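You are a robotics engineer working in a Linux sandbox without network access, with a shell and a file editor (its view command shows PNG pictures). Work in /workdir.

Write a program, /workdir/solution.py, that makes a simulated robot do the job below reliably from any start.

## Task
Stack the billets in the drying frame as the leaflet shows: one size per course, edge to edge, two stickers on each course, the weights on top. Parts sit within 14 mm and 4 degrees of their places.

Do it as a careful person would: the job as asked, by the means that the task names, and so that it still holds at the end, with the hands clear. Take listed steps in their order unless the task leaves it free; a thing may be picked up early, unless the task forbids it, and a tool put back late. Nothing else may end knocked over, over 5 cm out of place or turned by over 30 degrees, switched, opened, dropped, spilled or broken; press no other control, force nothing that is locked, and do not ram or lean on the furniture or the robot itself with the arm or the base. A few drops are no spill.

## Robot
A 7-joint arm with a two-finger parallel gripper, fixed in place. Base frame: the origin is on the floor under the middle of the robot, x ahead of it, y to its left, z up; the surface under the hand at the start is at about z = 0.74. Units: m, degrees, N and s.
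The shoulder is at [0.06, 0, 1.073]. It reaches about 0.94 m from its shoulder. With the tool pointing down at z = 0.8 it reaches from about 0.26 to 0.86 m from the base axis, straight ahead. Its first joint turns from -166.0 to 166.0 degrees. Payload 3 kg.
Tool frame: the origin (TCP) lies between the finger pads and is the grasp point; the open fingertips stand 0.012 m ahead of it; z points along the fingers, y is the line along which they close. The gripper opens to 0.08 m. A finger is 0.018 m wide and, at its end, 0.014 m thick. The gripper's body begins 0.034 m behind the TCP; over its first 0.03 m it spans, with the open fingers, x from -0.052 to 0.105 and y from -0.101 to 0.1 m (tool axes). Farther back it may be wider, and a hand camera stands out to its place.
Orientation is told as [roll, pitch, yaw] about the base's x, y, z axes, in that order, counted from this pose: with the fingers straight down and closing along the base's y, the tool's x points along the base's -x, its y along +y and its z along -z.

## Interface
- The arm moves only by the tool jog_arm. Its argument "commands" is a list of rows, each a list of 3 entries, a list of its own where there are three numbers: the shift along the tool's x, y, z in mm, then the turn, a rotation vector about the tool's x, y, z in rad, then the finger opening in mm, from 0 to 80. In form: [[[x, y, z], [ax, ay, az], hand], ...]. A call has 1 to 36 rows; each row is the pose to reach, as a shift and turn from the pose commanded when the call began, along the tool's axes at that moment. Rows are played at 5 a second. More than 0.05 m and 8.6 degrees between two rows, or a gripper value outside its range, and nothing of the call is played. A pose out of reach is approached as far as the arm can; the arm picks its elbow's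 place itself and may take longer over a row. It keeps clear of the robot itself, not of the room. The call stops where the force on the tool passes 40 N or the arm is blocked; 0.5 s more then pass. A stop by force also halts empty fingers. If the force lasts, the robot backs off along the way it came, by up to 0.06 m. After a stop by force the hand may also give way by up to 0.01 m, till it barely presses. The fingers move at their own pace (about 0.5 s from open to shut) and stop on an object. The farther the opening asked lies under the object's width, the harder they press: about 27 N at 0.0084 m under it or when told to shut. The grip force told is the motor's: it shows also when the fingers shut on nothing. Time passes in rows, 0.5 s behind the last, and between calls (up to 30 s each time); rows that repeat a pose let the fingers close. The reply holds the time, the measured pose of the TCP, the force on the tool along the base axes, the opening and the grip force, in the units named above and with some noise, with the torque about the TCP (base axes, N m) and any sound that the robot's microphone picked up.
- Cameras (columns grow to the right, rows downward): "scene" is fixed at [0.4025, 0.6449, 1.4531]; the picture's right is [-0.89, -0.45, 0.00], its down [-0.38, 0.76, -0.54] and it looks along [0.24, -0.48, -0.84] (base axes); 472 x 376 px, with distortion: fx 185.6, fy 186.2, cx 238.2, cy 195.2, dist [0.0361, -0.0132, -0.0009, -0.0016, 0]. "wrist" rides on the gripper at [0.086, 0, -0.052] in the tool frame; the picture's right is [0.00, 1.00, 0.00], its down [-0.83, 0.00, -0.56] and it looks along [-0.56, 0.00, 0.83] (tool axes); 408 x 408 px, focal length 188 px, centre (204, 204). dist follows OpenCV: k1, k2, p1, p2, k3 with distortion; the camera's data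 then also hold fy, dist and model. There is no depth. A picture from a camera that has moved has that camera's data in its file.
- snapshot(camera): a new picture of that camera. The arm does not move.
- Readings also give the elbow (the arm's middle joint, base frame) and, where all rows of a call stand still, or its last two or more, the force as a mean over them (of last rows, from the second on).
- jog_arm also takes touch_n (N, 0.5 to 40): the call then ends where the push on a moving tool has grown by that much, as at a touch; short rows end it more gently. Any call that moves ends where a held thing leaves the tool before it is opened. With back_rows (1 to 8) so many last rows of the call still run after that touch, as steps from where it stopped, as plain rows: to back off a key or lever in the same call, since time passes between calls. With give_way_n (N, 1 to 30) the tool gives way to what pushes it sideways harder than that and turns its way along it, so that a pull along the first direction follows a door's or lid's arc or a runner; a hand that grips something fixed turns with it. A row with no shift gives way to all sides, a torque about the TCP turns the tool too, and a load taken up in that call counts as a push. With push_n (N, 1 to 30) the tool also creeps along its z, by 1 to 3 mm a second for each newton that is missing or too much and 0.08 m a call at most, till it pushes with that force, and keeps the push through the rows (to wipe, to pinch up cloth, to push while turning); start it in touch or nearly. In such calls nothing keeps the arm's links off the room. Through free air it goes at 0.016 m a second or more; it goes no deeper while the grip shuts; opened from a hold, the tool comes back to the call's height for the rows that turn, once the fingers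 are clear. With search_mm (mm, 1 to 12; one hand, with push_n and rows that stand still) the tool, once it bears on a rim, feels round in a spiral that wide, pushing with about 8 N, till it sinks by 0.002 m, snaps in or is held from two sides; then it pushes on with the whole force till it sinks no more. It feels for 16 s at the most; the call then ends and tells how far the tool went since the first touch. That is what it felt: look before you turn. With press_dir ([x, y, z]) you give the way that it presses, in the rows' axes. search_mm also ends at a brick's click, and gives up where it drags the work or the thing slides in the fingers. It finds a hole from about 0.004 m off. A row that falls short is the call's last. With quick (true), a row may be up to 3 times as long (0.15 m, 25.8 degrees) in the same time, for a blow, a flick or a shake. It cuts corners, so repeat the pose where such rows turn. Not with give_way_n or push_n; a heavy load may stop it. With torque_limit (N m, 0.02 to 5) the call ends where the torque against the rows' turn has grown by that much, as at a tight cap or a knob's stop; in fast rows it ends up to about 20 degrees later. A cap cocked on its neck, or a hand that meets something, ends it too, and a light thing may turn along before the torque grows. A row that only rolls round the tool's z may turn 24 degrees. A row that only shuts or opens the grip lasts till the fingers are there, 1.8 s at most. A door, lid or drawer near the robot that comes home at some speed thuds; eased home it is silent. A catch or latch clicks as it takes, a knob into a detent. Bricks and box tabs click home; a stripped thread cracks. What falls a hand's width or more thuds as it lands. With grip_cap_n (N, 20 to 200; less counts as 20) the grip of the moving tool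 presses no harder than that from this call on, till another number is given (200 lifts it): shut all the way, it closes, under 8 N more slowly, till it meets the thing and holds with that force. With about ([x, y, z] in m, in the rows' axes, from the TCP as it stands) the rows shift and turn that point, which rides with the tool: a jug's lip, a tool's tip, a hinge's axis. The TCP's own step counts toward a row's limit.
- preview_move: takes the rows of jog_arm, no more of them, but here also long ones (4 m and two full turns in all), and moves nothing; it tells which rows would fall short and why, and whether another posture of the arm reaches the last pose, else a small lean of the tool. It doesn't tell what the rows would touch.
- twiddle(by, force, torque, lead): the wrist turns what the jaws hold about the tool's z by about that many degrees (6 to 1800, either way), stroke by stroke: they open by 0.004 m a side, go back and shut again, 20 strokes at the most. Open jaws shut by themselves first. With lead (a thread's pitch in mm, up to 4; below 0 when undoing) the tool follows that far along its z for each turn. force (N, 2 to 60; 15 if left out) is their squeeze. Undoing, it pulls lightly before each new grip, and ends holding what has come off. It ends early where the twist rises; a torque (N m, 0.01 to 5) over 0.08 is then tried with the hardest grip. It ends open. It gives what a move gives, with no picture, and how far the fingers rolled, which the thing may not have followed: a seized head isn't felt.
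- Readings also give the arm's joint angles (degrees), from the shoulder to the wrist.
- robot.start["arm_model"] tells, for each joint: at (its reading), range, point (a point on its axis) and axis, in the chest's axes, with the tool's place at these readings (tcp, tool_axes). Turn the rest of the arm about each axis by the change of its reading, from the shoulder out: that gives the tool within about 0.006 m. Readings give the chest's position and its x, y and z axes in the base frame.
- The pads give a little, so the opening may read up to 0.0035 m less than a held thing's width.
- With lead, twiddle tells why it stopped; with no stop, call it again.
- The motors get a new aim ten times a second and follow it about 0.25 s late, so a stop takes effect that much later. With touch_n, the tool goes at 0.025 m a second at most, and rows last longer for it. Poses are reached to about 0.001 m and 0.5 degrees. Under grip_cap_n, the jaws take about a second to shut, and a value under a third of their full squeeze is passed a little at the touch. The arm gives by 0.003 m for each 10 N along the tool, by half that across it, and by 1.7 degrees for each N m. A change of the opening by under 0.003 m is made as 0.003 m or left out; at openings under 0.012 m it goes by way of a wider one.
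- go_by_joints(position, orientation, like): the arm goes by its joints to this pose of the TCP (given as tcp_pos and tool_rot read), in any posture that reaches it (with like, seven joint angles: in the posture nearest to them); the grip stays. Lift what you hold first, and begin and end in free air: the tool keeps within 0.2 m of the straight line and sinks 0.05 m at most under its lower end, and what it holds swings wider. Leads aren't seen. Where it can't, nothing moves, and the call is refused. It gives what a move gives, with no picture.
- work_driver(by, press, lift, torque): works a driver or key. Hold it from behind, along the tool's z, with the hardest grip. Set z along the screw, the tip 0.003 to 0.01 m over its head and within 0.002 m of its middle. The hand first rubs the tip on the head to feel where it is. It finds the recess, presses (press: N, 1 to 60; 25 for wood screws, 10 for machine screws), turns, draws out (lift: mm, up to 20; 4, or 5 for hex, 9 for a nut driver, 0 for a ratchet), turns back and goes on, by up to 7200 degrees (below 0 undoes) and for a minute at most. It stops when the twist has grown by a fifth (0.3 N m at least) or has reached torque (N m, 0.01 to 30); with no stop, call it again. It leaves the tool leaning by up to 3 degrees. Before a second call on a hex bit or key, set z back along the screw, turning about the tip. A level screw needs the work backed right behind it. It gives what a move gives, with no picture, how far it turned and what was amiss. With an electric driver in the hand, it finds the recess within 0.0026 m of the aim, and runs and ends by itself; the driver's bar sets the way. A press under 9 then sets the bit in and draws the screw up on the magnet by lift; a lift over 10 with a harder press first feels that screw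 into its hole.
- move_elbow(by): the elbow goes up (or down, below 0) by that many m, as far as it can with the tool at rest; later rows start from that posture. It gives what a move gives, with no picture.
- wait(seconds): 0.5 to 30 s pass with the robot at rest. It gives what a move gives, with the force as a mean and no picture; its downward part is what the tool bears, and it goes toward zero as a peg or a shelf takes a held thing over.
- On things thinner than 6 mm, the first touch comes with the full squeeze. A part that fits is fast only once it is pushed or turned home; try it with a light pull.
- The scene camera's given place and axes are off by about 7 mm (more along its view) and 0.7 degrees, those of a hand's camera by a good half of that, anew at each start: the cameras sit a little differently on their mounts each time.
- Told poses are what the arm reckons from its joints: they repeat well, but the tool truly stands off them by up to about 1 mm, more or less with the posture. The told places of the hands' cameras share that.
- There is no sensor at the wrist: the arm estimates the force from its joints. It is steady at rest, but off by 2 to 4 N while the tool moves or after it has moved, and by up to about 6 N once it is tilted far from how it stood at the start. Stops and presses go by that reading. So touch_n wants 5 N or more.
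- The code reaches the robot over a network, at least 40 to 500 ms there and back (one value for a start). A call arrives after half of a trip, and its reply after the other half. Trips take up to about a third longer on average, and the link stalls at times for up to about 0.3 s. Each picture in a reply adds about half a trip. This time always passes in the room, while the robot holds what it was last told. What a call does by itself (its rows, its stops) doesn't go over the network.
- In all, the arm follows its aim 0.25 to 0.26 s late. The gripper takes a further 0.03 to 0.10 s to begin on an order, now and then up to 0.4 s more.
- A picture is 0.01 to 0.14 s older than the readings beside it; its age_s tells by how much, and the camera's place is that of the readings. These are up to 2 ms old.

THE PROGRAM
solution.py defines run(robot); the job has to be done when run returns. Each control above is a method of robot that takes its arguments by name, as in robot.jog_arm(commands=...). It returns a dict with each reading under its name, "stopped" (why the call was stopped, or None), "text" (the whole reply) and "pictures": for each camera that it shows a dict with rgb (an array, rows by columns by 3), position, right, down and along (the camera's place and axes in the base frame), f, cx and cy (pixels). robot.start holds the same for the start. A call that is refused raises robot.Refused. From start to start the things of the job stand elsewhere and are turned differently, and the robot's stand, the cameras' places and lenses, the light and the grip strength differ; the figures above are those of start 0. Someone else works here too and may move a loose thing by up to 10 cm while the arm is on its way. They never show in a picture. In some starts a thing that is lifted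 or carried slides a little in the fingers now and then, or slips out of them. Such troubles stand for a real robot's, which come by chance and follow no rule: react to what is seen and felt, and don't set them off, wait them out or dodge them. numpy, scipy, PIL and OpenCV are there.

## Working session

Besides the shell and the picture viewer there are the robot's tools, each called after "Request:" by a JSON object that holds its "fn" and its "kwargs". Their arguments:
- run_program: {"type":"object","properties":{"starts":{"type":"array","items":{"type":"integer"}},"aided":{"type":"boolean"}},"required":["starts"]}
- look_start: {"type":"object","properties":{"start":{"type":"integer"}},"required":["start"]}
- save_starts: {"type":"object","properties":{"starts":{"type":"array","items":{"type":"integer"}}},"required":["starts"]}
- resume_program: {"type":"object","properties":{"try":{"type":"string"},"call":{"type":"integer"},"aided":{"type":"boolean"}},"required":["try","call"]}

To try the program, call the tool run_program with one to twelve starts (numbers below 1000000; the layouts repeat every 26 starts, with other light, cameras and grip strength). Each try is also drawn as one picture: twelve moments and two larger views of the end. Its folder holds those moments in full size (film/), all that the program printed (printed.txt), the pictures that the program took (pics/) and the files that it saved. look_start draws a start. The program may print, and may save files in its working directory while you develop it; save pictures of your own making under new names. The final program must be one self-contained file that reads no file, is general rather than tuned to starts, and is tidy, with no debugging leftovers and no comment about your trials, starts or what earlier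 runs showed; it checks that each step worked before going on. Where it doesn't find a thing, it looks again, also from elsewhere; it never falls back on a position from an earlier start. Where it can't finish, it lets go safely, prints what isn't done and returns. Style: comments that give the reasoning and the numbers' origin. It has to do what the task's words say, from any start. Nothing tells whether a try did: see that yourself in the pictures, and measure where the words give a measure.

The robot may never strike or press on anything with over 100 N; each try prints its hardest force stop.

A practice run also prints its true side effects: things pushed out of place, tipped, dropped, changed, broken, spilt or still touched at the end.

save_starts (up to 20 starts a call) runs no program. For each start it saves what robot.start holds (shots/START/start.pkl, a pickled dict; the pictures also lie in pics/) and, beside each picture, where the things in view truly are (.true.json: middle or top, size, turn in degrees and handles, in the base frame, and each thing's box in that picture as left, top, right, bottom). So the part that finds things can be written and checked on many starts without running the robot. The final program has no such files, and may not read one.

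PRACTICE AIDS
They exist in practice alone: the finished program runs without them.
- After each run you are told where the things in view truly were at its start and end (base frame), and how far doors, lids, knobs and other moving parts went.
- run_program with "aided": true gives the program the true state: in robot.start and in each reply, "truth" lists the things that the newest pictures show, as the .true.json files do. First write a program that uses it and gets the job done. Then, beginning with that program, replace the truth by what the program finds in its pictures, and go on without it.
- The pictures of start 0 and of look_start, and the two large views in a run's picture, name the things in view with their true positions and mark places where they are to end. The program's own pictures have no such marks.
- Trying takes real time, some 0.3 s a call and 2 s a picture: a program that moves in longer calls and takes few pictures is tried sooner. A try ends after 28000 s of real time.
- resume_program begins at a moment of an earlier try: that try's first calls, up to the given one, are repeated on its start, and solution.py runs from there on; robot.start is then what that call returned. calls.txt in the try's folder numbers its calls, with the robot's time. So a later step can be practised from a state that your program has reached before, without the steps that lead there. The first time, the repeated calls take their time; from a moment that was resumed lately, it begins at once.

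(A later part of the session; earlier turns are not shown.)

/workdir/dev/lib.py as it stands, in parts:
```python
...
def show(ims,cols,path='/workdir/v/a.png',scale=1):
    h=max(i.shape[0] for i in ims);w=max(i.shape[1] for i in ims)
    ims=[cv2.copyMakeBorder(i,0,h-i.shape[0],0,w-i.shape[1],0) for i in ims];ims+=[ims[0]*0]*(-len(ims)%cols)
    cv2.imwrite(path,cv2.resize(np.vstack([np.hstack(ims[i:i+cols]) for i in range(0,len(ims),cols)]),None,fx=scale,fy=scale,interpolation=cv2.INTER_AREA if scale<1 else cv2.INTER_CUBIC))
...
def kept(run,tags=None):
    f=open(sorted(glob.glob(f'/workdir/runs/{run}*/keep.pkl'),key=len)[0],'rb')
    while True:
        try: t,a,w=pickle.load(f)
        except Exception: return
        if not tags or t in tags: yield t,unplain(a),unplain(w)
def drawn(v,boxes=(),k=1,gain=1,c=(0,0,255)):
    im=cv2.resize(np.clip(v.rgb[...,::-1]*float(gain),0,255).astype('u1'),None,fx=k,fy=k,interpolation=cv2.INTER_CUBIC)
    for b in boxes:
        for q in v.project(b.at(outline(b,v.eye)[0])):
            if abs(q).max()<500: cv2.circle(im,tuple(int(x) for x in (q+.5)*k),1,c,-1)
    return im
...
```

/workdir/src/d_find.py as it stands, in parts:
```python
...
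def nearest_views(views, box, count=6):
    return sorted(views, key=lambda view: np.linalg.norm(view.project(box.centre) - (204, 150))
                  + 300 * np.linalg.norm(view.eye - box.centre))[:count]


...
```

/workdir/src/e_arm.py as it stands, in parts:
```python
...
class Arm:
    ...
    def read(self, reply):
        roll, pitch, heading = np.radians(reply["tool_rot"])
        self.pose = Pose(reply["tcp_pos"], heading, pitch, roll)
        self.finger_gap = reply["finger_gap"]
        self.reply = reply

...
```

Request:
{"fn": "run_program", "kwargs": {"starts": [1,3,5,8,9,14,20,11], "aided": true}}

```text
start 1: the program ran to its end; ended at 1759 s after 890 calls; force stops 0; side effects: none; picture: runs/038_start1/film.png
truly, at the start (base frame, m): drying frame middle [0.488, 0.046, 0.83], turned -88.0 degrees; short square billet middle [0.415, 0.322, 0.755], turned -89.0 degrees; short square billet middle [0.438, 0.468, 0.755], turned -94.0 degrees; short square billet middle [0.443, -0.198, 0.755], turned -90.0 degrees; short square billet middle [0.44, -0.358, 0.755], turned -88.0 degrees; short square billet middle [0.541, -0.551, 0.755], turned -100.0 degrees; short sticker middle [0.692, 0.521, 0.748], turned -41.0 degrees; short sticker middle [0.62, -0.2, 0.748], turned -4.0 degrees; short narrow billet middle [0.428, 0.396, 0.752], turned -92.0 degrees; short narrow billet middle [0.513, 0.65, 0.752], turned 94.0 degrees; short narrow billet middle [0.443, -0.139, 0.752], turned -89.0 degrees; short narrow billet middle [0.414, -0.421, 0.752], turned -89.0 degrees; short sticker middle [0.659, 0.302, 0.748], turned -177.0 degrees; short sticker middle [0.707, -0.122, 0.748], turned 6.0 degrees; short wide billet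 middle [0.414, 0.238, 0.749], turned -87.0 degrees; short wide billet middle [0.426, 0.554, 0.749], turned -89.0 degrees
truly, at the end (base frame, m): drying frame middle [0.488, 0.046, 0.83], turned -88.0 degrees; short square billet middle [0.491, 0.012, 0.785], turned 92.0 degrees; short square billet middle [0.486, 0.117, 0.785], turned -88.0 degrees; short square billet middle [0.489, 0.047, 0.785], turned -88.0 degrees; short square billet middle [0.493, -0.023, 0.785], turned -88.0 degrees; short sticker middle [0.389, 0.044, 0.882], turned -178.0 degrees; short sticker middle [0.589, 0.049, 0.808], turned 2.0 degrees; short narrow billet middle [0.488, 0.112, 0.828], turned 92.0 degrees; short narrow billet middle [0.491, -0.02, 0.828], turned -88.0 degrees; short narrow billet middle [0.49, 0.068, 0.828], turned -88.0 degrees; short sticker middle [0.589, 0.05, 0.848], turned -179.0 degrees; short wide billet middle [0.492, -0.008, 0.865], turned -87.0 degrees; short wide billet middle [0.49, 0.05, 0.865], turned -87.0 degrees; short wide billet middle [0.487, 0.108, 0.865], turned -87.0 degrees; short sticker middle [0.59, 0.052, 0.882], turned 2.0 degrees; short sticker middle [0.389, 0.044, 0.848], turned 1.0 degrees
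Looking again: the part slipped out of the fingers
Looking again: the part slipped out of the fingers
The stack is complete.

start 3: the program ran to its end; ended at 2094 s after 1111 calls; force stops 0; side effects: none; picture: runs/038_start3/film.png
truly, at the start (base frame, m): drying frame middle [0.479, 0.009, 0.83], turned 175.0 degrees; short square billet middle [0.4, 0.288, 0.755], turned -88.0 degrees; short square billet middle [0.427, 0.436, 0.755], turned -91.0 degrees; short square billet middle [0.46, -0.238, 0.755], turned -96.0 degrees; short square billet middle [0.424, -0.401, 0.755], turned -87.0 degrees; short square billet middle [0.452, -0.573, 0.755], turned 99.0 degrees; short sticker middle [0.632, 0.315, 0.748], turned -6.0 degrees; short sticker middle [0.64, -0.259, 0.748], turned 3.0 degrees; short narrow billet middle [0.414, 0.362, 0.752], turned -87.0 degrees; short narrow billet middle [0.461, 0.612, 0.752], turned 79.0 degrees; short narrow billet middle [0.443, -0.162, 0.752], turned -92.0 degrees; short narrow billet middle [0.447, -0.477, 0.752], turned -85.0 degrees; short sticker middle [0.688, 0.331, 0.748], turned -1.0 degrees; short sticker middle [0.84, -0.306, 0.748], turned -93.0 degrees; short wide billet middle [0.431, 0.191, 0.749], turned -95.0 degrees; short wide billet middle [0.44, 0.513, 0.749], turned -90.0 degrees
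truly, at the end (base frame, m): drying frame middle [0.479, 0.009, 0.83], turned 175.0 degrees; short square billet middle [0.441, 0.01, 0.785], turned 175.0 degrees; short square billet middle [0.511, 0.005, 0.785], turned 175.0 degrees; short square billet middle [0.406, 0.015, 0.785], turned -5.0 degrees; short square billet middle [0.476, 0.01, 0.785], turned -5.0 degrees; short square billet middle [0.546, 0.004, 0.785], turned 175.0 degrees; short sticker middle [0.487, 0.108, 0.808], turned 86.0 degrees; short narrow billet middle [0.454, 0.009, 0.828], turned 175.0 degrees; short narrow billet middle [0.542, 0.005, 0.828], turned -5.0 degrees; short narrow billet middle [0.411, 0.018, 0.828], turned -5.0 degrees; short narrow billet middle [0.498, 0.007, 0.828], turned -5.0 degrees; short sticker middle [0.471, -0.091, 0.882], turned 85.0 degrees; short wide billet middle [0.534, 0.008, 0.865], turned 175.0 degrees; short wide billet middle [0.476, 0.012, 0.865], turned -5.0 degrees; short wide billet middle [0.418, 0.016, 0.865], turned -5.0 degrees; short sticker middle [0.487, 0.109, 0.882], turned -94.0 degrees
Looking again: the part slipped out of the fingers
Looking again: the part slipped out of the fingers
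Looking again: no weight was found that the hand can get at
Looking again: no weight was found that the hand can get at
Looking again: no weight was found that the hand can get at
Looking again: no weight was found that the hand can get at
Looking again: no weight was found that the hand can get at
Looking again: no weight was found that the hand can get at
Not done. Still to be stacked: {'weight': 1}

start 5: the program ran to its end; ended at 1713 s after 864 calls; force stops 0; side effects: none; picture: runs/038_start5/film.png
truly, at the start (base frame, m): drying frame middle [0.422, -0.238, 0.83], turned -133.0 degrees; short square billet middle [0.578, -0.037, 0.755], turned -135.0 degrees; short square billet middle [0.656, 0.093, 0.755], turned -136.0 degrees; short square billet middle [0.216, -0.404, 0.755], turned -126.0 degrees; short square billet middle [0.107, -0.528, 0.755], turned -138.0 degrees; short square billet middle [-0.02, -0.708, 0.755], turned -138.0 degrees; short sticker middle [0.728, -0.172, 0.748], turned -48.0 degrees; short sticker middle [0.314, -0.58, 0.748], turned -40.0 degrees; short narrow billet middle [0.615, 0.016, 0.752], turned -138.0 degrees; short narrow billet middle [0.776, 0.219, 0.752], turned 42.0 degrees; short narrow billet middle [0.268, -0.338, 0.752], turned -138.0 degrees; short narrow billet middle [0.034, -0.609, 0.752], turned -120.0 degrees; short sticker middle [0.924, -0.15, 0.748], turned 64.0 degrees; short sticker middle [0.383, -0.591, 0.748], turned -49.0 degrees; short wide billet middle [0.527, -0.097, 0.749], turned -135.0 degrees; short wide billet middle [0.744, 0.121, 0.749], turned -141.0 degrees
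truly, at the end (base frame, m): drying frame middle [0.422, -0.238, 0.83], turned -133.0 degrees; short square billet middle [0.377, -0.291, 0.785], turned -133.0 degrees; short sticker middle [0.496, -0.305, 0.848], turned -43.0 degrees; short narrow billet middle [0.377, -0.285, 0.828], turned -133.0 degrees; short wide billet middle [0.386, -0.283, 0.865], turned -133.0 degrees; short wide billet middle [0.424, -0.239, 0.865], turned 47.0 degrees; short wide billet middle [0.464, -0.197, 0.865], turned -133.0 degrees; short sticker middle [0.495, -0.305, 0.882], turned -43.0 degrees; steel weight middle [0.494, -0.306, 0.897], turned 47.0 degrees; steel weight middle [0.348, -0.17, 0.897], turned 47.0 degrees
Looking again: the part slipped out of the fingers
Looking again: the part slipped out of the fingers
The stack is complete.

start 8: the program ran to its end; ended at 2749 s after 1501 calls; force stops 2, the hardest at 40 N; side effects: none; picture: runs/038_start8/film.png
truly, at the start (base frame, m): drying frame middle [0.49, -0.038, 0.83], turned -89.0 degrees; short square billet middle [0.433, 0.232, 0.755], turned -88.0 degrees; short square billet middle [0.554, 0.397, 0.755], turned 89.0 degrees; short square billet middle [0.447, -0.302, 0.755], turned -89.0 degrees; short square billet middle [0.451, -0.442, 0.755], turned -91.0 degrees; short square billet middle [0.413, -0.605, 0.755], turned -88.0 degrees; short sticker middle [0.617, 0.253, 0.748], turned -9.0 degrees; short sticker middle [0.638, -0.309, 0.748], turned -1.0 degrees; short narrow billet middle [0.413, 0.299, 0.752], turned -90.0 degrees; short narrow billet middle [0.433, 0.592, 0.752], turned -90.0 degrees; short narrow billet middle [0.412, -0.231, 0.752],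 turned -86.0 degrees; short narrow billet middle [0.431, -0.532, 0.752], turned -94.0 degrees; short sticker middle [0.692, 0.204, 0.748], turned -7.0 degrees; short sticker middle [0.687, -0.274, 0.748], turned 3.0 degrees; short wide billet middle [0.406, 0.153, 0.749], turned 91.0 degrees; short wide billet middle [0.42, 0.487, 0.749], turned 102.0 degrees
truly, at the end (base frame, m): drying frame middle [0.49, -0.038, 0.83], turned -89.0 degrees; short square billet middle [0.493, -0.106, 0.785], turned -89.0 degrees; short narrow billet middle [0.49, -0.102, 0.828], turned -89.0 degrees; short sticker middle [0.59, -0.036, 0.848], turned 1.0 degrees; short wide billet middle [0.49, -0.099, 0.865], turned 90.0 degrees; short wide billet middle [0.49, -0.041, 0.865], turned 90.0 degrees; short wide billet middle [0.491, 0.017, 0.865], turned -90.0 degrees; short sticker middle [0.589, -0.04, 0.882], turned 180.0 degrees; steel weight middle [0.59, -0.037, 0.897], turned 91.0 degrees; steel weight middle [0.39, -0.039, 0.897], turned 91.0 degrees
Looking again: the part slipped out of the fingers
Looking again: the part slipped out of the fingers
Looking again: the part did not come to rest where it should
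Looking again: the part did not come to rest where it should
Looking again: the hand came down on something
Looking again: the part slipped out of the fingers
Looking again: the part slipped out of the fingers
Looking again: the part slipped out of the fingers
Looking again: the hand met something over the part
Looking again: the part slipped out of the fingers
Looking again: stopped in row 5: the arm was blocked (forearm on something outside); the commanded pose is now the measured one
The stack is complete.

start 9: the program ran to its end; ended at 2718 s after 1409 calls; force stops 0; side effects: none; picture: runs/038_start9/film.png
truly, at the start (base frame, m): drying frame middle [0.461, -0.246, 0.83], turned -140.0 degrees; short square billet middle [0.602, 0.023, 0.755], turned -134.0 degrees; short square billet middle [0.758, 0.05, 0.755], turned -139.0 degrees; short square billet middle [0.276, -0.428, 0.755], turned -137.0 degrees; short square billet middle [0.13, -0.499, 0.755], turned -133.0 degrees; short square billet middle [-0.01, -0.603, 0.755], turned -126.0 degrees; short sticker middle [0.749, -0.15, 0.748], turned -43.0 degrees; short sticker middle [0.283, -0.755, 0.748], turned -11.0 degrees; short narrow billet middle [0.637, 0.075, 0.752], turned -135.0 degrees; short narrow billet middle [0.817, 0.239, 0.752], turned 45.0 degrees; short narrow billet middle [0.308, -0.343, 0.752], turned -135.0 degrees; short narrow billet middle [0.077, -0.54, 0.752], turned -135.0 degrees; short sticker middle [0.781, -0.185, 0.748], turned -44.0 degrees; short sticker middle [0.403, -0.569, 0.748], turned -52.0 degrees; short wide billet middle [0.572, -0.073, 0.749], turned -141.0 degrees; short wide billet middle [0.859, 0.095, 0.749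], turned 45.0 degrees
truly, at the end (base frame, m): drying frame middle [0.461, -0.246, 0.83], turned -140.0 degrees; short square billet middle [0.461, -0.247, 0.785], turned -141.0 degrees; short square billet middle [0.515, -0.202, 0.785], turned 39.0 degrees; short square billet middle [0.395, -0.277, 0.785], turned 39.0 degrees; short square billet middle [0.434, -0.269, 0.785], turned -141.0 degrees; short sticker middle [0.398, -0.168, 0.882], turned -50.0 degrees; short narrow billet middle [0.445, -0.262, 0.828], turned -140.0 degrees; short narrow billet middle [0.511, -0.204, 0.828], turned -140.0 degrees; short narrow billet middle [0.478, -0.233, 0.828], turned -140.0 degrees; short narrow billet middle [0.41, -0.289, 0.828], turned -140.0 degrees; short sticker middle [0.398, -0.168, 0.808], turned -50.0 degrees; short sticker middle [0.526, -0.322, 0.848], turned 130.0 degrees; short wide billet middle [0.507, -0.21, 0.865], turned -140.0 degrees; short wide billet middle [0.462, -0.248, 0.865], turned -140.0 degrees; short wide billet middle [0.418, -0.285, 0.865], turned -140.0 degrees; short sticker middle [0.526, -0.323, 0.882], turned -50.0 degrees
Looking again: the part slipped out of the fingers
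Looking again: the part did not come to rest where it should
Looking again: the part did not come to rest where it should
Looking again: a weight is not where it was
Looking again: a weight is not where it was
Looking again: the part slipped out of the fingers
Looking again: no weight was found that the hand can get at
Looking again: no weight was found that the hand can get at
Looking again: no weight was found that the hand can get at
Looking again: no weight was found that the hand can get at
Looking again: no weight was found that the hand can get at
Looking again: no weight was found that the hand can get at
Not done. Still to be stacked: {'weight': 1}

start 14: the program ran to its end; ended at 2340 s after 1308 calls; force stops 0; side effects: none; picture: runs/038_start14/film.png
truly, at the start (base frame, m): drying frame middle [0.583, -0.001, 0.83], turned -86.0 degrees; short square billet middle [0.532, 0.293, 0.755], turned -89.0 degrees; short square billet middle [0.511, 0.425, 0.755], turned -90.0 degrees; short square billet middle [0.517, -0.255, 0.755], turned -91.0 degrees; short square billet middle [0.525, -0.407, 0.755], turned -89.0 degrees; short square billet middle [0.542, -0.555, 0.755], turned -90.0 degrees; short sticker middle [0.737, 0.306, 0.748], turned -3.0 degrees; short sticker middle [0.74, -0.265, 0.748], turned 2.0 degrees; short narrow billet middle [0.509, 0.359, 0.752], turned -87.0 degrees; short narrow billet middle [0.568, 0.613, 0.752], turned -89.0 degrees; short narrow billet middle [0.515, -0.175, 0.752], turned -88.0 degrees; short narrow billet middle [0.545, -0.487, 0.752], turned -93.0 degrees; short sticker middle [0.792, 0.331, 0.748], turned 3.0 degrees; short sticker middle [0.791, -0.274, 0.748],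 turned -1.0 degrees; short wide billet middle [0.511, 0.209, 0.749], turned -92.0 degrees; short wide billet middle [0.591, 0.535, 0.749], turned -90.0 degrees
truly, at the end (base frame, m): drying frame middle [0.583, -0.001, 0.83], turned -87.0 degrees; short square billet middle [0.581, 0.036, 0.785], turned -87.0 degrees; short square billet middle [0.584, -0.034, 0.785], turned 93.0 degrees; short square billet middle [0.578, 0.071, 0.785], turned -87.0 degrees; short square billet middle [0.583, 0.001, 0.785], turned -87.0 degrees; short square billet middle [0.588, -0.068, 0.785], turned -87.0 degrees; short sticker middle [0.483, -0.006, 0.808], turned 3.0 degrees; short narrow billet middle [0.581, 0.067, 0.828], turned 94.0 degrees; short narrow billet middle [0.587, -0.021, 0.828], turned 94.0 degrees; short narrow billet middle [0.588, -0.065, 0.828], turned -86.0 degrees; short narrow billet middle [0.582, 0.023, 0.828], turned -86.0 degrees; short wide billet middle [0.582, 0.051, 0.865], turned -88.0 degrees; short wide billet middle [0.589, -0.065, 0.865], turned 92.0 degrees; short wide billet middle [0.584, -0.007, 0.865], turned -88.0 degrees; short sticker middle [0.484, -0.01, 0.882], turned -178.0 degrees; steel weight middle [0.658, -0.026, 0.881], turned -90.0 degrees
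Looking again: the hand came down on something
Looking again: the part slipped out of the fingers
Looking again: a weight is not where it was
Looking again: the part slipped out of the fingers
Looking again: the part slipped out of the fingers
Looking again: no weight was found that the hand can get at
Looking again: no weight was found that the hand can get at
Looking again: no weight was found that the hand can get at
Looking again: no weight was found that the hand can get at
Looking again: no weight was found that the hand can get at
Looking again: no weight was found that the hand can get at
Not done. Still to be stacked: {'weight': 1}

start 20: the program ran to its end; ended at 2022 s after 1046 calls; force stops 0; side effects: none; picture: runs/038_start20/film.png
truly, at the start (base frame, m): drying frame middle [0.477, 0.027, 0.83], turned -90.0 degrees; short square billet middle [0.448, 0.273, 0.755], turned -87.0 degrees; short square billet middle [0.413, 0.43, 0.755], turned -92.0 degrees; short square billet middle [0.443, -0.248, 0.755], turned -90.0 degrees; short square billet middle [0.461, -0.406, 0.755], turned -90.0 degrees; short square billet middle [0.411, -0.542, 0.755], turned 91.0 degrees; short sticker middle [0.646, 0.273, 0.748], turned -4.0 degrees; short sticker middle [0.621, -0.256, 0.748], turned 3.0 degrees; short narrow billet middle [0.429, 0.35, 0.752], turned 85.0 degrees; short narrow billet middle [0.459, 0.586, 0.752], turned -85.0 degrees; short narrow billet middle [0.446, -0.17, 0.752], turned 93.0 degrees; short narrow billet middle [0.399, -0.469, 0.752], turned -88.0 degrees; short sticker middle [0.708, 0.465, 0.748], turned -123.0 degrees; short sticker middle [0.687, -0.389, 0.748], turned -5.0 degrees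; short wide billet middle [0.441, 0.204, 0.749], turned -90.0 degrees; short wide billet middle [0.426, 0.504, 0.749], turned -90.0 degrees
truly, at the end (base frame, m): drying frame middle [0.477, 0.027, 0.83], turned -90.0 degrees; short square billet middle [0.477, -0.009, 0.785], turned -90.0 degrees; short square billet middle [0.476, 0.026, 0.785], turned 90.0 degrees; short square billet middle [0.477, -0.044, 0.785], turned -90.0 degrees; short square billet middle [0.478, 0.061, 0.785], turned -90.0 degrees; short square billet middle [0.478, 0.096, 0.785], turned 90.0 degrees; short narrow billet middle [0.476, -0.04, 0.828], turned -90.0 degrees; short narrow billet middle [0.481, 0.048, 0.828], turned -90.0 degrees; short narrow billet middle [0.478, 0.092, 0.828], turned 90.0 degrees; short narrow billet middle [0.48, 0.004, 0.828], turned -90.0 degrees; short sticker middle [0.354, 0.032, 0.882], turned 177.0 degrees; short sticker middle [0.577, 0.029, 0.848], turned 1.0 degrees; short wide billet middle [0.48, 0.084, 0.865], turned -90.0 degrees; short wide billet middle [0.481, 0.026, 0.865], turned -90.0 degrees; short wide billet middle [0.48, -0.032, 0.865], turned -90.0 degrees; short sticker middle [0.377, 0.028, 0.848], turned 0.0 degrees
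Looking again: the part slipped out of the fingers
Looking again: the part slipped out of the fingers
Looking again: the part slipped out of the fingers
Looking again: the part slipped out of the fingers
Looking again: the hold does not serve to set the part down
Not done. Still to be stacked: {'weight': 2}

start 11: the program ran to its end; ended at 2166 s after 1204 calls; force stops 0; side effects: none; picture: runs/038_start11/film.png
truly, at the start (base frame, m): drying frame middle [0.498, 0.078, 0.83], turned -6.0 degrees; short square billet middle [0.397, 0.332, 0.755], turned -92.0 degrees; short square billet middle [0.44, 0.463, 0.755], turned -90.0 degrees; short square billet middle [0.44, -0.188, 0.755], turned -83.0 degrees; short square billet middle [0.426, -0.35, 0.755], turned -85.0 degrees; short square billet middle [0.399, -0.527, 0.755], turned -90.0 degrees; short sticker middle [0.626, 0.342, 0.748], turned 0.0 degrees; short sticker middle [0.687, -0.412, 0.748], turned -142.0 degrees; short narrow billet middle [0.407, 0.404, 0.752], turned -91.0 degrees; short narrow billet middle [0.429, 0.649, 0.752], turned 91.0 degrees; short narrow billet middle [0.404, -0.109, 0.752], turned -87.0 degrees; short narrow billet middle [0.436, -0.427, 0.752], turned -90.0 degrees; short sticker middle [0.679, 0.376, 0.748], turned -3.0 degrees; short sticker middle [0.644, -0.182, 0.748], turned -8.0 degrees; short wide billet middle [0.457, 0.256, 0.749], turned -90.0 degrees; short wide billet middle [0.417, 0.537, 0.749], turned -90.0 degrees
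truly, at the end (base frame, m): drying frame middle [0.498, 0.078, 0.83], turned -6.0 degrees; short square billet middle [0.566, 0.075, 0.785], turned 173.0 degrees; short square billet middle [0.496, 0.081, 0.785], turned -7.0 degrees; short square billet middle [0.426, 0.085, 0.785], turned -7.0 degrees; short square billet middle [0.461, 0.084, 0.785], turned -7.0 degrees; short square billet middle [0.531, 0.078, 0.785], turned -7.0 degrees; short sticker middle [0.488, -0.021, 0.848], turned 84.0 degrees; short narrow billet middle [0.474, 0.085, 0.828], turned -6.0 degrees; short narrow billet middle [0.562, 0.075, 0.828], turned 174.0 degrees; short narrow billet middle [0.43, 0.085, 0.828], turned -6.0 degrees; short narrow billet middle [0.518, 0.079, 0.828], turned -6.0 degrees; short sticker middle [0.509, 0.178, 0.848], turned -96.0 degrees; short wide billet middle [0.439, 0.087, 0.865], turned -6.0 degrees; short wide billet middle [0.555, 0.074, 0.865], turned -5.0 degrees; short wide billet middle [0.497, 0.08, 0.865], turned -6.0 degrees; short sticker middle [0.49, -0.015, 0.882], turned 87.0 degrees
Looking again: the part slipped out of the fingers
Looking again: the part slipped out of the fingers
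Looking again: no weight was found that the hand can get at
Looking again: no weight was found that the hand can get at
Looking again: no weight was found that the hand can get at
Looking again: no weight was found that the hand can get at
Looking again: no weight was found that the hand can get at
Looking again: no weight was found that the hand can get at
Not done. Still to be stacked: {'weight': 1}
```

```bash
cd /workdir && for s in 3 8 9 14 20 11; do echo "== $s"; grep -n -A14 -m1 "DROP" runs/038_start$s/log.txt | head -0; awk '/DROP|TROUBLE/{f=1} f' runs/038_start$s/log.txt | grep -E "TROUBLE|survey|wei" | sed -E 's/ fit 0 \([^)]*\) \([^)]*\) [0-9.]+//g; s/ frame .*//; s/ unwind \([^)]*\) -> \([^)]*\)//g' | cut -c1-230 | uniq | head -32; done
```

```text
== 3
4 carry wei (663 -20) -7 t429 see (0.52 -0.86) 0.12 1.0 see (-1.5 -0.60) -0.11 0.95 grip 24.8 44.3 DROP (396.4 -394.3 989.7)
TROUBLE the part slipped out of the fingers (386.5 -398.6 990.0) (-0.90 -2.0 0.40) 459.3 ()
survey {} ((weight (402.1 -397.3) 14.0))
18 stack wei (402 -397) 22 t1318 see (-0.23 -0.75) -0.02 1.0 see (0.58 -0.20) -0.01 0.95 grip 24.8 43.9 DROP (494.9 97.1 988.5)
TROUBLE the part slipped out of the fingers (488.3 107.3 990.6) (-1.4 -0.30 1.9) 1344.6 ()
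survey {'weight': 1} ()
18 drag wei (777 62) 12 t1435 see (0.07 -0.91) 0.05 1.0 see (-0.24 0.89) -0.02 1.0 top (0.24 0.06 0.01) dragged (4.5 -0.19 -0.30) (4.8 -1.6 16.7) None
18 stack wei (728 73) 22 t1486 see (-0.74 -4.2) -0.41 0.98 see (0.97 -0.10) -0.24 0.74 grip 24.8 43.8 held (7.9 -0.45) (4.0 0.50) 99.8 44 thread (-0.08 0.30 0.37) thread (-0.08 0.30 0.37)
TROUBLE no weight was found that the hand can get at (488.2 108.1 990.2) (-0.50 -2.0 1.6) 1524.7 ()
survey {'weight': 1} ()
TROUBLE no weight was found that the hand can get at (227.6 523.5 1015.0) (-1.2 -0.70 1.2) 1616.2 ()
survey {'weight': 1} ()
TROUBLE no weight was found that the hand can get at (307.1 490.2 1014.1) (0.60 -1.8 1.5) 1731.8 ()
survey {'weight': 1} ()
TROUBLE no weight was found that the hand can get at (207.8 -529.8 1015.3) (-1.9 -1.6 0.90) 1848.0 ()
survey {'weight': 1} ()
TROUBLE no weight was found that the hand can get at (209.6 529.5 1014.8) (-1.5 -0.10 1.9) 1960.1 ()
survey {'weight': 1} ()
TROUBLE no weight was found that the hand can get at (289.9 499.7 1015.1) (-1.0 -0.80 0.60) 2071.9 ()
== 8
TROUBLE the part slipped out of the fingers (701.7 -37.4 907.7) (0.20 -1.0 0.90) 167.4 (heard: thud)
survey {} ((weight (704.1 -38.0) 14.0))
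1 carry wei (704 -37) -7 t235 see (0.33 -0.55) 0.04 0.98 see (0.02 -0.10) -0.06 1.0 grip 24.8 38.1 DROP (493.6 197.2 989.0)
TROUBLE the part slipped out of the fingers (436.7 223.3 989.9) (-0.60 0.80 1.8) 269.6 ()
survey {'weight': 1} ()
2 drag wei (774 -32) 12 t434 see (0.16 -0.34) -0.05 1.0 see (0.08 0.22) -0.03 1.0 top (0.53 -0.18 1.0) dragged (4.3 1.0 -0.40) (4.1 0.60 16.5) None
2 carry wei (735 -64) 0 t463 see (-0.44 0.47) -0.06 0.88 see (0.24 0.38) -0.14 0.79 grip 24.8 38.4 STOP (-0.45 0.37 6.7) (-0.70 0.00 -3.8) (0.03 -0.12 0.10) STOP (0.35 0.57 6.7) (0.00 -0.50 -6.1) (0.09 0.12 0.08)
TROUBLE the part did not come to rest where it should (429.0 231.3 774.4) (0.00 -0.50 -6.1) 493.6 () STOP (0.77 0.08 2.4) (-0.20 -0.60 -3.6) (0.23 -0.02 0.11)
survey {'weight': 1} ((weight (733.9 -64.9) 14.0))
survey {'weight': 1} ((weight (734.0 -64.9) 14.0))
2 carry wei (733 -64) 0 t610 see (-0.59 1.4) 0.28 1.0 see (0.36 -0.65) -0.30 0.57 grip 24.8 38.3 STOP (0.50 -0.00 3.9) (-0.50 0.90 -5.2) (-0.04 -0.26 0.07) STOP (0.70 0.20 3.8) (-0.40 0.20 -5.9) (0.03 -0.09 0.03)
TROUBLE the part did not come to rest where it should (394.1 230.0 771.5) (-0.40 0.20 -5.9) 671.6 ()
survey {'weight': 1} ((weight (733.6 -64.9) 14.0))
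survey {'weight': 1} ((weight (733.5 -65.0) 14.0))
2 carry wei (733 -65) 7 t785 see (-0.90 1.3) 0.35 1.0 see (0.26 -0.51) -0.29 0.62 grip 24.8 37.7 down (0.14 -0.29 0.04)
TROUBLE the hand came down on something (617.3 254.6 781.0) (-1.0 -1.3 1.5) 1069.3 ()
survey {'weight': 1} ()
5 carry wei (485 221) -4 t1164 see (-0.28 0.15) 0.09 0.79 see (-0.53 -0.04) -0.03 0.85 grip 24.8 38.2 down (0.16 0.20 0.10)
survey {} ()
10 carry wei (432 -303) 7 t1560 see (-0.12 -0.23) -0.09 1.0 see (0.67 0.28) 0.04 0.91 grip 24.8 38.7
TROUBLE the part slipped out of the fingers (433.6 -302.6 990.5) (0.00 -0.60 0.40) 1586.5 (heard: thud)
survey {} ((weight (432.8 -302.5) 14.0))
10 carry wei (432 -302) 7 t1652 see (0.04 -0.22) -0.04 1.0 see (0.08 0.24) 0.05 0.92 grip 24.8 37.8 down (-0.33 0.23 -0.16)
18 stack wei (401 278) 22 t2147 see (0.09 0.53) 0.33 0.98 see (-0.41 0.24) 0.02 0.97 grip 24.8 38.2
TROUBLE the part slipped out of the fingers (497.2 187.8 990.1) (0.10 0.20 1.1) 2168.7 (heard: thud)
survey {} ((weight (474.1 213.7) 14.0))
18 stack wei (474 213) 22 t2231 see (-0.32 0.27) 0.15 0.77 see (0.64 0.00) -0.12 0.83 grip 24.8 37.6 DROP (549.6 101.7 990.0)
TROUBLE the part slipped out of the fingers (574.3 37.6 990.1) (1.2 -0.40 0.90) 2258.3 ()
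survey {} ((weight (538.7 110.3) 14.0))
18 drag wei (538 110) -28 t2325 see (-0.07 0.16) -0.01 1.0 see (0.99 -0.80) 0.01 0.96 top (0.34 0.06 0.46) dragged (-60.3 -68.5 0.50) (0.40 0.90 0.40) stopped in row 8: the force on the tool passed its limit at 40 N (the readings 
18 drag wei (546 121) -28 t2368 see (1.9 2.7) 0.16 1.0 see (0.71 -0.63) -0.03 1.0 top (0.26 0.44 0.56) dragged (1.9 -1.4 -1.2) (-1.4 -7.0 22.6) None
18 stack wei (388 376) 22 t2401 see (-0.24 0.54) -0.00 1.0 see (0.00 -0.08) -0.08 1.0 grip 24.8 38.3 held (2.7 0.28) (1.3 -0.04) 99.4 50 thread (0.38 0.22 -0.63) thread (0.38 0.22 -0.63)
== 9
1 carry wei (615 -394) 14 t131 see (0.16 -0.95) 0.23 0.89 see (0.02 -0.05) -0.20 1.0 grip 25.0 22.0 DROP (448.4 -431.2 990.3)
TROUBLE the part slipped out of the fingers (395.5 -430.4 989.8) (0.60 -0.30 0.60) 156.9 ()
survey {} ((narrow billet (304.6 -337.7) 24.0) (weight (558.6 -398.0) 14.0))
TROUBLE the part did not come to rest where it should (441.3 -262.5 811.7) (0.40 0.20 1.1) 391.4 () STOP (-0.15 -0.05 10.5) (0.20 -0.70 2.6) (0.49 -0.03 -0.10) STOP (-0.25 -0.15 10.5) (0.00 0.00 1.6) (0.25 -0.19 -0.09)
survey {} ((square billet (131.0 -499.5) 30.0))
TROUBLE the part did not come to rest where it should (441.5 -263.4 812.9) (-0.50 -0.20 1.7) 505.2 () STOP (-0.61 -0.27 2.5) (0.90 -0.40 -1.2) (0.30 -0.07 -0.08)
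survey {} ((square billet (130.5 -500.3) 30.0))
8 drag wei (648 -457) 12 t1062 see (-0.53 0.49) 0.03 1.0 see (0.23 -0.28) -0.02 1.0 top (0.32 -0.35 0.41) dragged (2.2 -2.9 -0.20) (0.70 -0.30 17.4) None
8 drag wei (598 -520) 0 t1107 see (-0.91 -1.6) -0.20 1.0 see (0.27 -0.13) 0.05 1.0 top (-0.44 -0.12 0.50) dragged (3.7 -2.2 -0.10) (3.3 -1.7 17.2) None
8 carry wei (496 -527) 0 t1144 see (0.10 -2.1) -0.09 0.92 see (-0.72 0.25) 0.07 1.0 grip 25.0 21.9 down (0.30 -0.05 0.40)
8 drag wei (558 -398) -28 t1194 see (-0.28 -0.23) -0.23 0.49
TROUBLE a weight is not where it was (584.4 -382.9 989.3) (0.00 -0.80 0.90) 1215.9 ()
survey {} ()
8 drag wei (558 -398) -28 t1379 see (-0.22 0.28) -0.37 0.51
TROUBLE a weight is not where it was (647.4 -359.2 989.9) (-0.70 -0.80 1.5) 1402.6 ()
survey {} ()
8 drag wei (558 -398) 12 t1458 see (-0.56 -0.14) -0.01 0.90 see (0.26 -0.37) 0.00 0.91 top (0.22 -0.71 0.61) dragged (0.16 -1.8 -0.20) (-5.7 0.10 18.2) None
8 drag wei (632 -369) 12 t1513 see (1.4 -0.07) -0.11 0.93 see (-0.33 -0.51) -0.04 0.96 top (-0.02 -0.70 0.51) dragged (1.7 -2.5 -0.40) (-1.6 -0.90 16.5) None
18 stack wei (661 -360) 30 t2100 see (0.76 0.38) 0.42 0.95 see (0.20 -0.76) 0.13 0.77 grip 25.0 22.1 DROP (554.7 -265.2 990.1)
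TROUBLE the part slipped out of the fingers (495.7 -222.9 990.3) (1.7 -1.2 1.5) 2121.9 ()
survey {'weight': 1} ()
18 stack wei (99 -539) 22 t2201 see (-0.47 -0.00) 0.10 1.0 see (0.13 0.39) -0.04 0.82 grip 25.0 22.0 held (-0.56 0.46) (-0.18 -0.07) 98.8 50 thread (-0.43 -0.35 0.57) thread (-0.43 -0.35 0.57)
TROUBLE no weight was found that the hand can get at (398.4 -167.2 990.2) (2.0 -1.2 0.10) 2254.5 ()
survey {'weight': 1} ()
TROUBLE no weight was found that the hand can get at (568.4 208.6 1014.8) (2.1 -1.0 1.2) 2331.9 ()
survey {'weight': 1} ()
TROUBLE no weight was found that the hand can get at (545.8 256.8 1014.8) (2.0 -1.4 0.70) 2426.1 ()
survey {'weight': 1} ()
TROUBLE no weight was found that the hand can get at (580.3 178.1 1015.5) (2.4 -2.2 0.70) 2518.3 ()
survey {'weight': 1} ()
TROUBLE no weight was found that the hand can get at (560.2 227.0 1015.0) (1.5 -2.3 1.8) 2606.9 ()
survey {'weight': 1} ()
== 14
TROUBLE the hand came down on something (491.1 -222.2 836.8) (-1.8 -6.8 5.0) 747.2 ()
survey {} ()
18 stack wei (383 407) 22 t1245 see (-0.23 0.31) 0.09 1.0 see (0.26 0.77) -0.03 1.0 grip 24.9 20.3 DROP (620.3 181.6 990.3)
TROUBLE the part slipped out of the fingers (652.6 114.7 990.2) (-0.20 0.40 1.8) 1271.0 ()
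survey {'weight': 1} ()
18 carry wei (850 32) 0 t1348 see (0.35 -0.98) -0.20 0.92 see (-1.1 0.45) 0.07 0.90 grip 24.9 19.4 down (0.69 0.02 1.9)
survey {'weight': 1} ()
18 carry wei (624 196) 25 t1483 see (0.09 -0.06) -0.07 0.95 see (11.1 0.73) -0.14 0
TROUBLE a weight is not where it was (624.4 200.8 887.2) (0.00 -0.30 2.6) 1514.6 ()
survey {'weight': 1} ()
18 carry wei (624 196) -25 t1587 see (22.8 -0.67) -0.20 0.94 see (-11.6 -0.05) 0.09 0.90 grip 24.9 20.0
TROUBLE the part slipped out of the fingers (402.4 -278.5 768.6) (0.10 -0.60 1.8) 1643.4 ()
survey {} ((weight (402.1 -265.5) 14.0))
18 stack wei (402 -265) 22 t1701 see (-0.32 -0.16) 0.14 1.0 see (-0.04 1.1) -0.00 1.0 grip 25.1 19.8 DROP (666.2 -25.4 990.0)
TROUBLE the part slipped out of the fingers (682.5 6.9 990.6) (1.6 0.70 1.6) 1730.5 ()
survey {'weight': 1} ()
18 stack wei (411 267) 22 t1808 see (-0.43 -0.04) -0.05 1.0 see (0.26 0.54) 0.05 1.0 grip 24.9 19.8 held (3.5 0.02) (3.3 -0.90) 98.4 48 thread (-0.45 0.20 0.27) thread (-0.45 0.20 0.27)
TROUBLE no weight was found that the hand can get at (682.5 7.4 990.3) (2.2 -0.30 1.5) 1866.1 ()
survey {'weight': 1} ()
TROUBLE no weight was found that the hand can get at (304.8 -492.2 1014.4) (-0.10 -0.10 1.1) 1948.4 ()
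survey {'weight': 1} ()
TROUBLE no weight was found that the hand can get at (363.7 458.0 1014.7) (1.3 0.00 2.4) 2046.0 ()
survey {'weight': 1} ()
TROUBLE no weight was found that the hand can get at (319.2 485.3 1014.9) (-0.90 0.60 1.3) 2134.6 ()
survey {'weight': 1} ()
TROUBLE no weight was found that the hand can get at (321.2 -483.7 1014.3) (0.30 0.60 3.9) 2228.2 ()
survey {'weight': 1} ()
TROUBLE no weight was found that the hand can get at (366.5 -457.0 1015.0) (0.00 -0.70 1.4) 2320.4 ()
== 20
TROUBLE the part slipped out of the fingers (488.4 -436.3 991.6) (0.90 0.10 -0.70) 1213.9 (heard: thud)
survey {} ((weight (472.4 -477.8) 14.0))
18 stack wei (472 -477) 22 t1280 see (-0.77 -0.50) 0.16 1.0 see (0.40 -0.10) -0.14 0.70 grip 25.1 43.0 DROP (383.4 20.6 989.4)
TROUBLE the part slipped out of the fingers (376.5 28.6 990.0) (1.8 0.60 -0.60) 1311.0 ()
survey {'weight': 1} ()
18 drag wei (413 19) 12 t1404 see (0.22 -0.67) -0.04 0.90 see (0.09 0.09) -0.01 0.92 top (-0.03 0.07 2.2) dragged (-0.37 0.68 -0.30) (-8.7 -2.8 17.7) None
survey {'weight': 1} ()
18 carry wei (467 22) 0 t1547 see (0.69 -0.91) -0.04 0.95 see (0.50 -0.03) 0.05 0.95 grip 24.7 43.1 down (0.13 -0.03 -1.3)
survey {} ()
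18 stack wei (367 -311) 22 t1678 see (-0.30 0.07) 0.03 1.0 see (0.17 -0.38) -0.05 1.0 grip 25.1 42.8
TROUBLE the part slipped out of the fingers (369.1 -313.3 916.7) (0.10 -2.8 -0.60) 1700.3 ()
survey {} ((weight (371.8 -307.2) 14.0))
18 stack wei (371 -307) 22 t1771 see (-0.56 0.49) 0.12 1.0 see (0.22 -0.80) -0.12 1.0 grip 25.1 42.8 DROP (389.7 1.5 989.8)
TROUBLE the part slipped out of the fingers (378.6 24.9 989.8) (1.0 -0.60 0.50) 1806.5 ()
survey {'weight': 1} ()
18 drag wei (761 -10) 12 t1902 see (0.09 -0.52) -0.09 1.0 see (-0.22 0.88) 0.13 1.0 top (0.80 0.23 0.71) dragged (3.5 0.15 -0.40) (1.8 0.70 16.6) None
18 drag wei (766 -40) 12 t1958 see (2.2 2.3) -0.07 1.0 see (0.16 0.49) -0.23 1.0 top (0.08 -0.55 0.81) dragged (4.8 -0.12 -0.60) (2.9 0.40 17.9) None
18 stack wei (715 -97) 22 t1983 see (0.50 0.73) 0.22 1.0 see (0.35 0.78) -0.07 1.0 grip 25.1 43.2
TROUBLE the hold does not serve to set the part down (714.3 -99.8 989.7) (-1.8 -3.0 -7.0) 2005.8 () STOP (0.48 0.52 3.0) (-0.10 -3.2 -6.3) (0.11 0.17 0.07) STOP (0.58 -0.28 2.9) (-0.90 -2.3 -5.7) (0.04 0.05 0.00)
== 11
18 stack wei (390 -187) 22 t1269 see (-1.1 -0.03) 0.13 1.0 see (0.09 -0.12) -0.05 0.92 grip 24.9 20.9 DROP (510.4 59.6 989.0)
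TROUBLE the part slipped out of the fingers (514.2 136.4 990.6) (0.10 -0.20 -1.3) 1293.8 ()
survey {'weight': 1} ()
18 carry wei (508 64) 0 t1377 see (11.2 -0.03) -0.01 0.83 see (-8.2 -0.04) 0.01 0.80 grip 24.9 21.3 down (-0.06 0.77 2.7)
survey {} ()
18 stack wei (323 348) 22 t1489 see (0.13 0.02) 0.04 1.0 see (-0.33 -0.17) -0.04 1.0 grip 24.9 20.8 DROP (496.7 197.8 990.0)
TROUBLE the part slipped out of the fingers (510.1 176.2 990.6) (-1.3 1.2 -1.6) 1518.7 ()
survey {'weight': 1} ()
18 stack wei (388 -350) 22 t1600 see (-0.01 -0.16) 0.11 1.0 see (0.14 0.11) -0.08 0.97 grip 24.9 21.3 held (0.71 0.43) (0.54 0.17) 99.2 50 thread (0.03 -0.40 0.07) thread (0.03 -0.40 0.07)
TROUBLE no weight was found that the hand can get at (510.1 176.9 989.7) (0.20 -0.20 -1.4) 1661.8 ()
survey {'weight': 1} ()
TROUBLE no weight was found that the hand can get at (307.0 492.0 1015.2) (0.80 0.00 0.00) 1745.0 ()
survey {'weight': 1} ()
TROUBLE no weight was found that the hand can get at (258.9 512.5 1015.1) (-0.20 -1.7 0.70) 1843.8 ()
survey {'weight': 1} ()
TROUBLE no weight was found that the hand can get at (209.2 529.6 1014.4) (0.70 -1.4 -0.40) 1944.1 ()
survey {'weight': 1} ()
TROUBLE no weight was found that the hand can get at (290.0 500.3 1015.0) (0.40 0.60 -1.1) 2042.7 ()
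survey {'weight': 1} ()
TROUBLE no weight was found that the hand can get at (241.3 519.3 1014.8) (-0.50 0.00 0.10) 2145.1 ()
```

```bash
cd /workdir && ls runs/038_start3/film | head -20; cat > dev/t34.py <<'EOF'
exec(open('/workdir/dev/lib.py').read())
I=[]
for r in sys.argv[1:]:
    t,(V,b,stack),(frame,bench,leaf,loose)=list(kept(r,['resurvey']))[-1]
    v=nearest_views(V,frame)[0]
    I.append(drawn(v,loose,1,1.2));print(r,len(stack),[(p.kind,np.round(p.centre*1e3)) for p in loose])
show(I,3)
EOF
python dev/t34.py 038_start3 038_start8 038_start9 038_start14 038_start20 038_start11
```

```text
00_0s.png
01_55s.png
02_129s.png
03_201s.png
04_318s.png
05_495s.png
06_754s.png
07_931s.png
08_1147s.png
09_1415s.png
10_1759s.png
11_2094s.png
038_start3 19 [('weight', array([490.,  74., 880.]))]
038_start8 19 [('weight', array([490., 268., 747.]))]
038_start9 19 [('weight', array([ 537., -264.,  880.]))]
038_start14 19 [('weight', array([658., -26., 881.]))]
038_start20 18 [('weight', array([762., -10., 747.])), ('weight', array([388.,  18., 891.]))]
038_start11 19 [('weight', array([508., 205., 880.]))]
```

View /workdir/v/a.png

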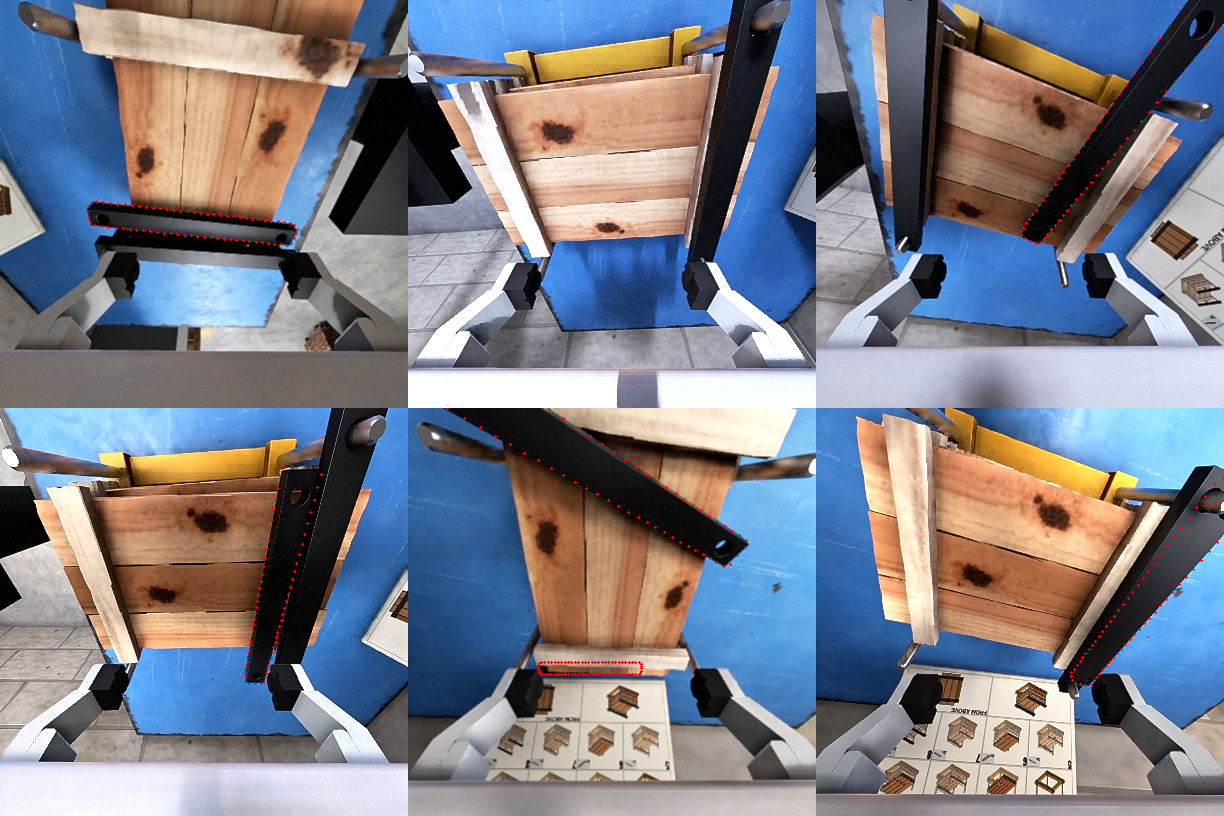

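```bash
cd /workdir && cat > dev/t35.py <<'EOF'
import glob,re,numpy as np
n=0;c=0
for d in sorted(glob.glob('runs/0[23]*_start*')):
    try: L=open(d+'/log.txt').read().split('\n')
    except: continue
    if d[5:8]=='037': continue
    n+=1
    for a,b in zip(L,L[1:]):
        if ' wei ' in a and ' grip ' in a: c+=1
        if 'slipped' in b and 'DROP' not in a:
            m=re.match(r'(\d+) (\w+) (\w+) \((-?\d+) (-?\d+)\) \S+ t(\d+)',a);q=re.search(r'fingers \(([^)]*)\) \([^)]*\) ([\d.]+)',b)
            if m and q:
                p=np.array(q[1].split(),float);print(d[5:],m[1],m[2],m[3],'dxy %.0f z %.0f dt %.0f'%(np.hypot(p[0]-int(m[4]),p[1]-int(m[5])),p[2],float(q[2])-int(m[6])),'held' in a, 'thud' in b)
print(n,c)
EOF
python dev/t35.py
```

```text
029_start4 19 stack wei dxy 3 z 787 dt 19 False False
033_start32 0 carry wei dxy 1 z 785 dt 43 False False
033_start32 0 carry wei dxy 3 z 898 dt 26 False False
033_start34 18 stack wei dxy 1 z 787 dt 23 False False
033_start35 2 carry wei dxy 2 z 883 dt 24 False False
033_start35 18 stack wei dxy 3 z 987 dt 21 False True
033_start35 18 stack wei dxy 3 z 858 dt 20 False False
033_start37 18 stack wei dxy 130 z 990 dt 21 False True
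033_start42 18 stack wei dxy 2 z 900 dt 23 False False
038_start14 18 carry wei dxy 524 z 769 dt 56 False False
038_start20 18 stack wei dxy 199 z 992 dt 25 False True
038_start20 18 stack wei dxy 3 z 917 dt 22 False False
038_start8 1 carry wei dxy 1 z 908 dt 21 False True
038_start8 10 carry wei dxy 2 z 990 dt 26 False True
038_start8 18 stack wei dxy 132 z 990 dt 22 False True
038_start8 19 stack wei dxy 3 z 788 dt 18 False False
58 171
```

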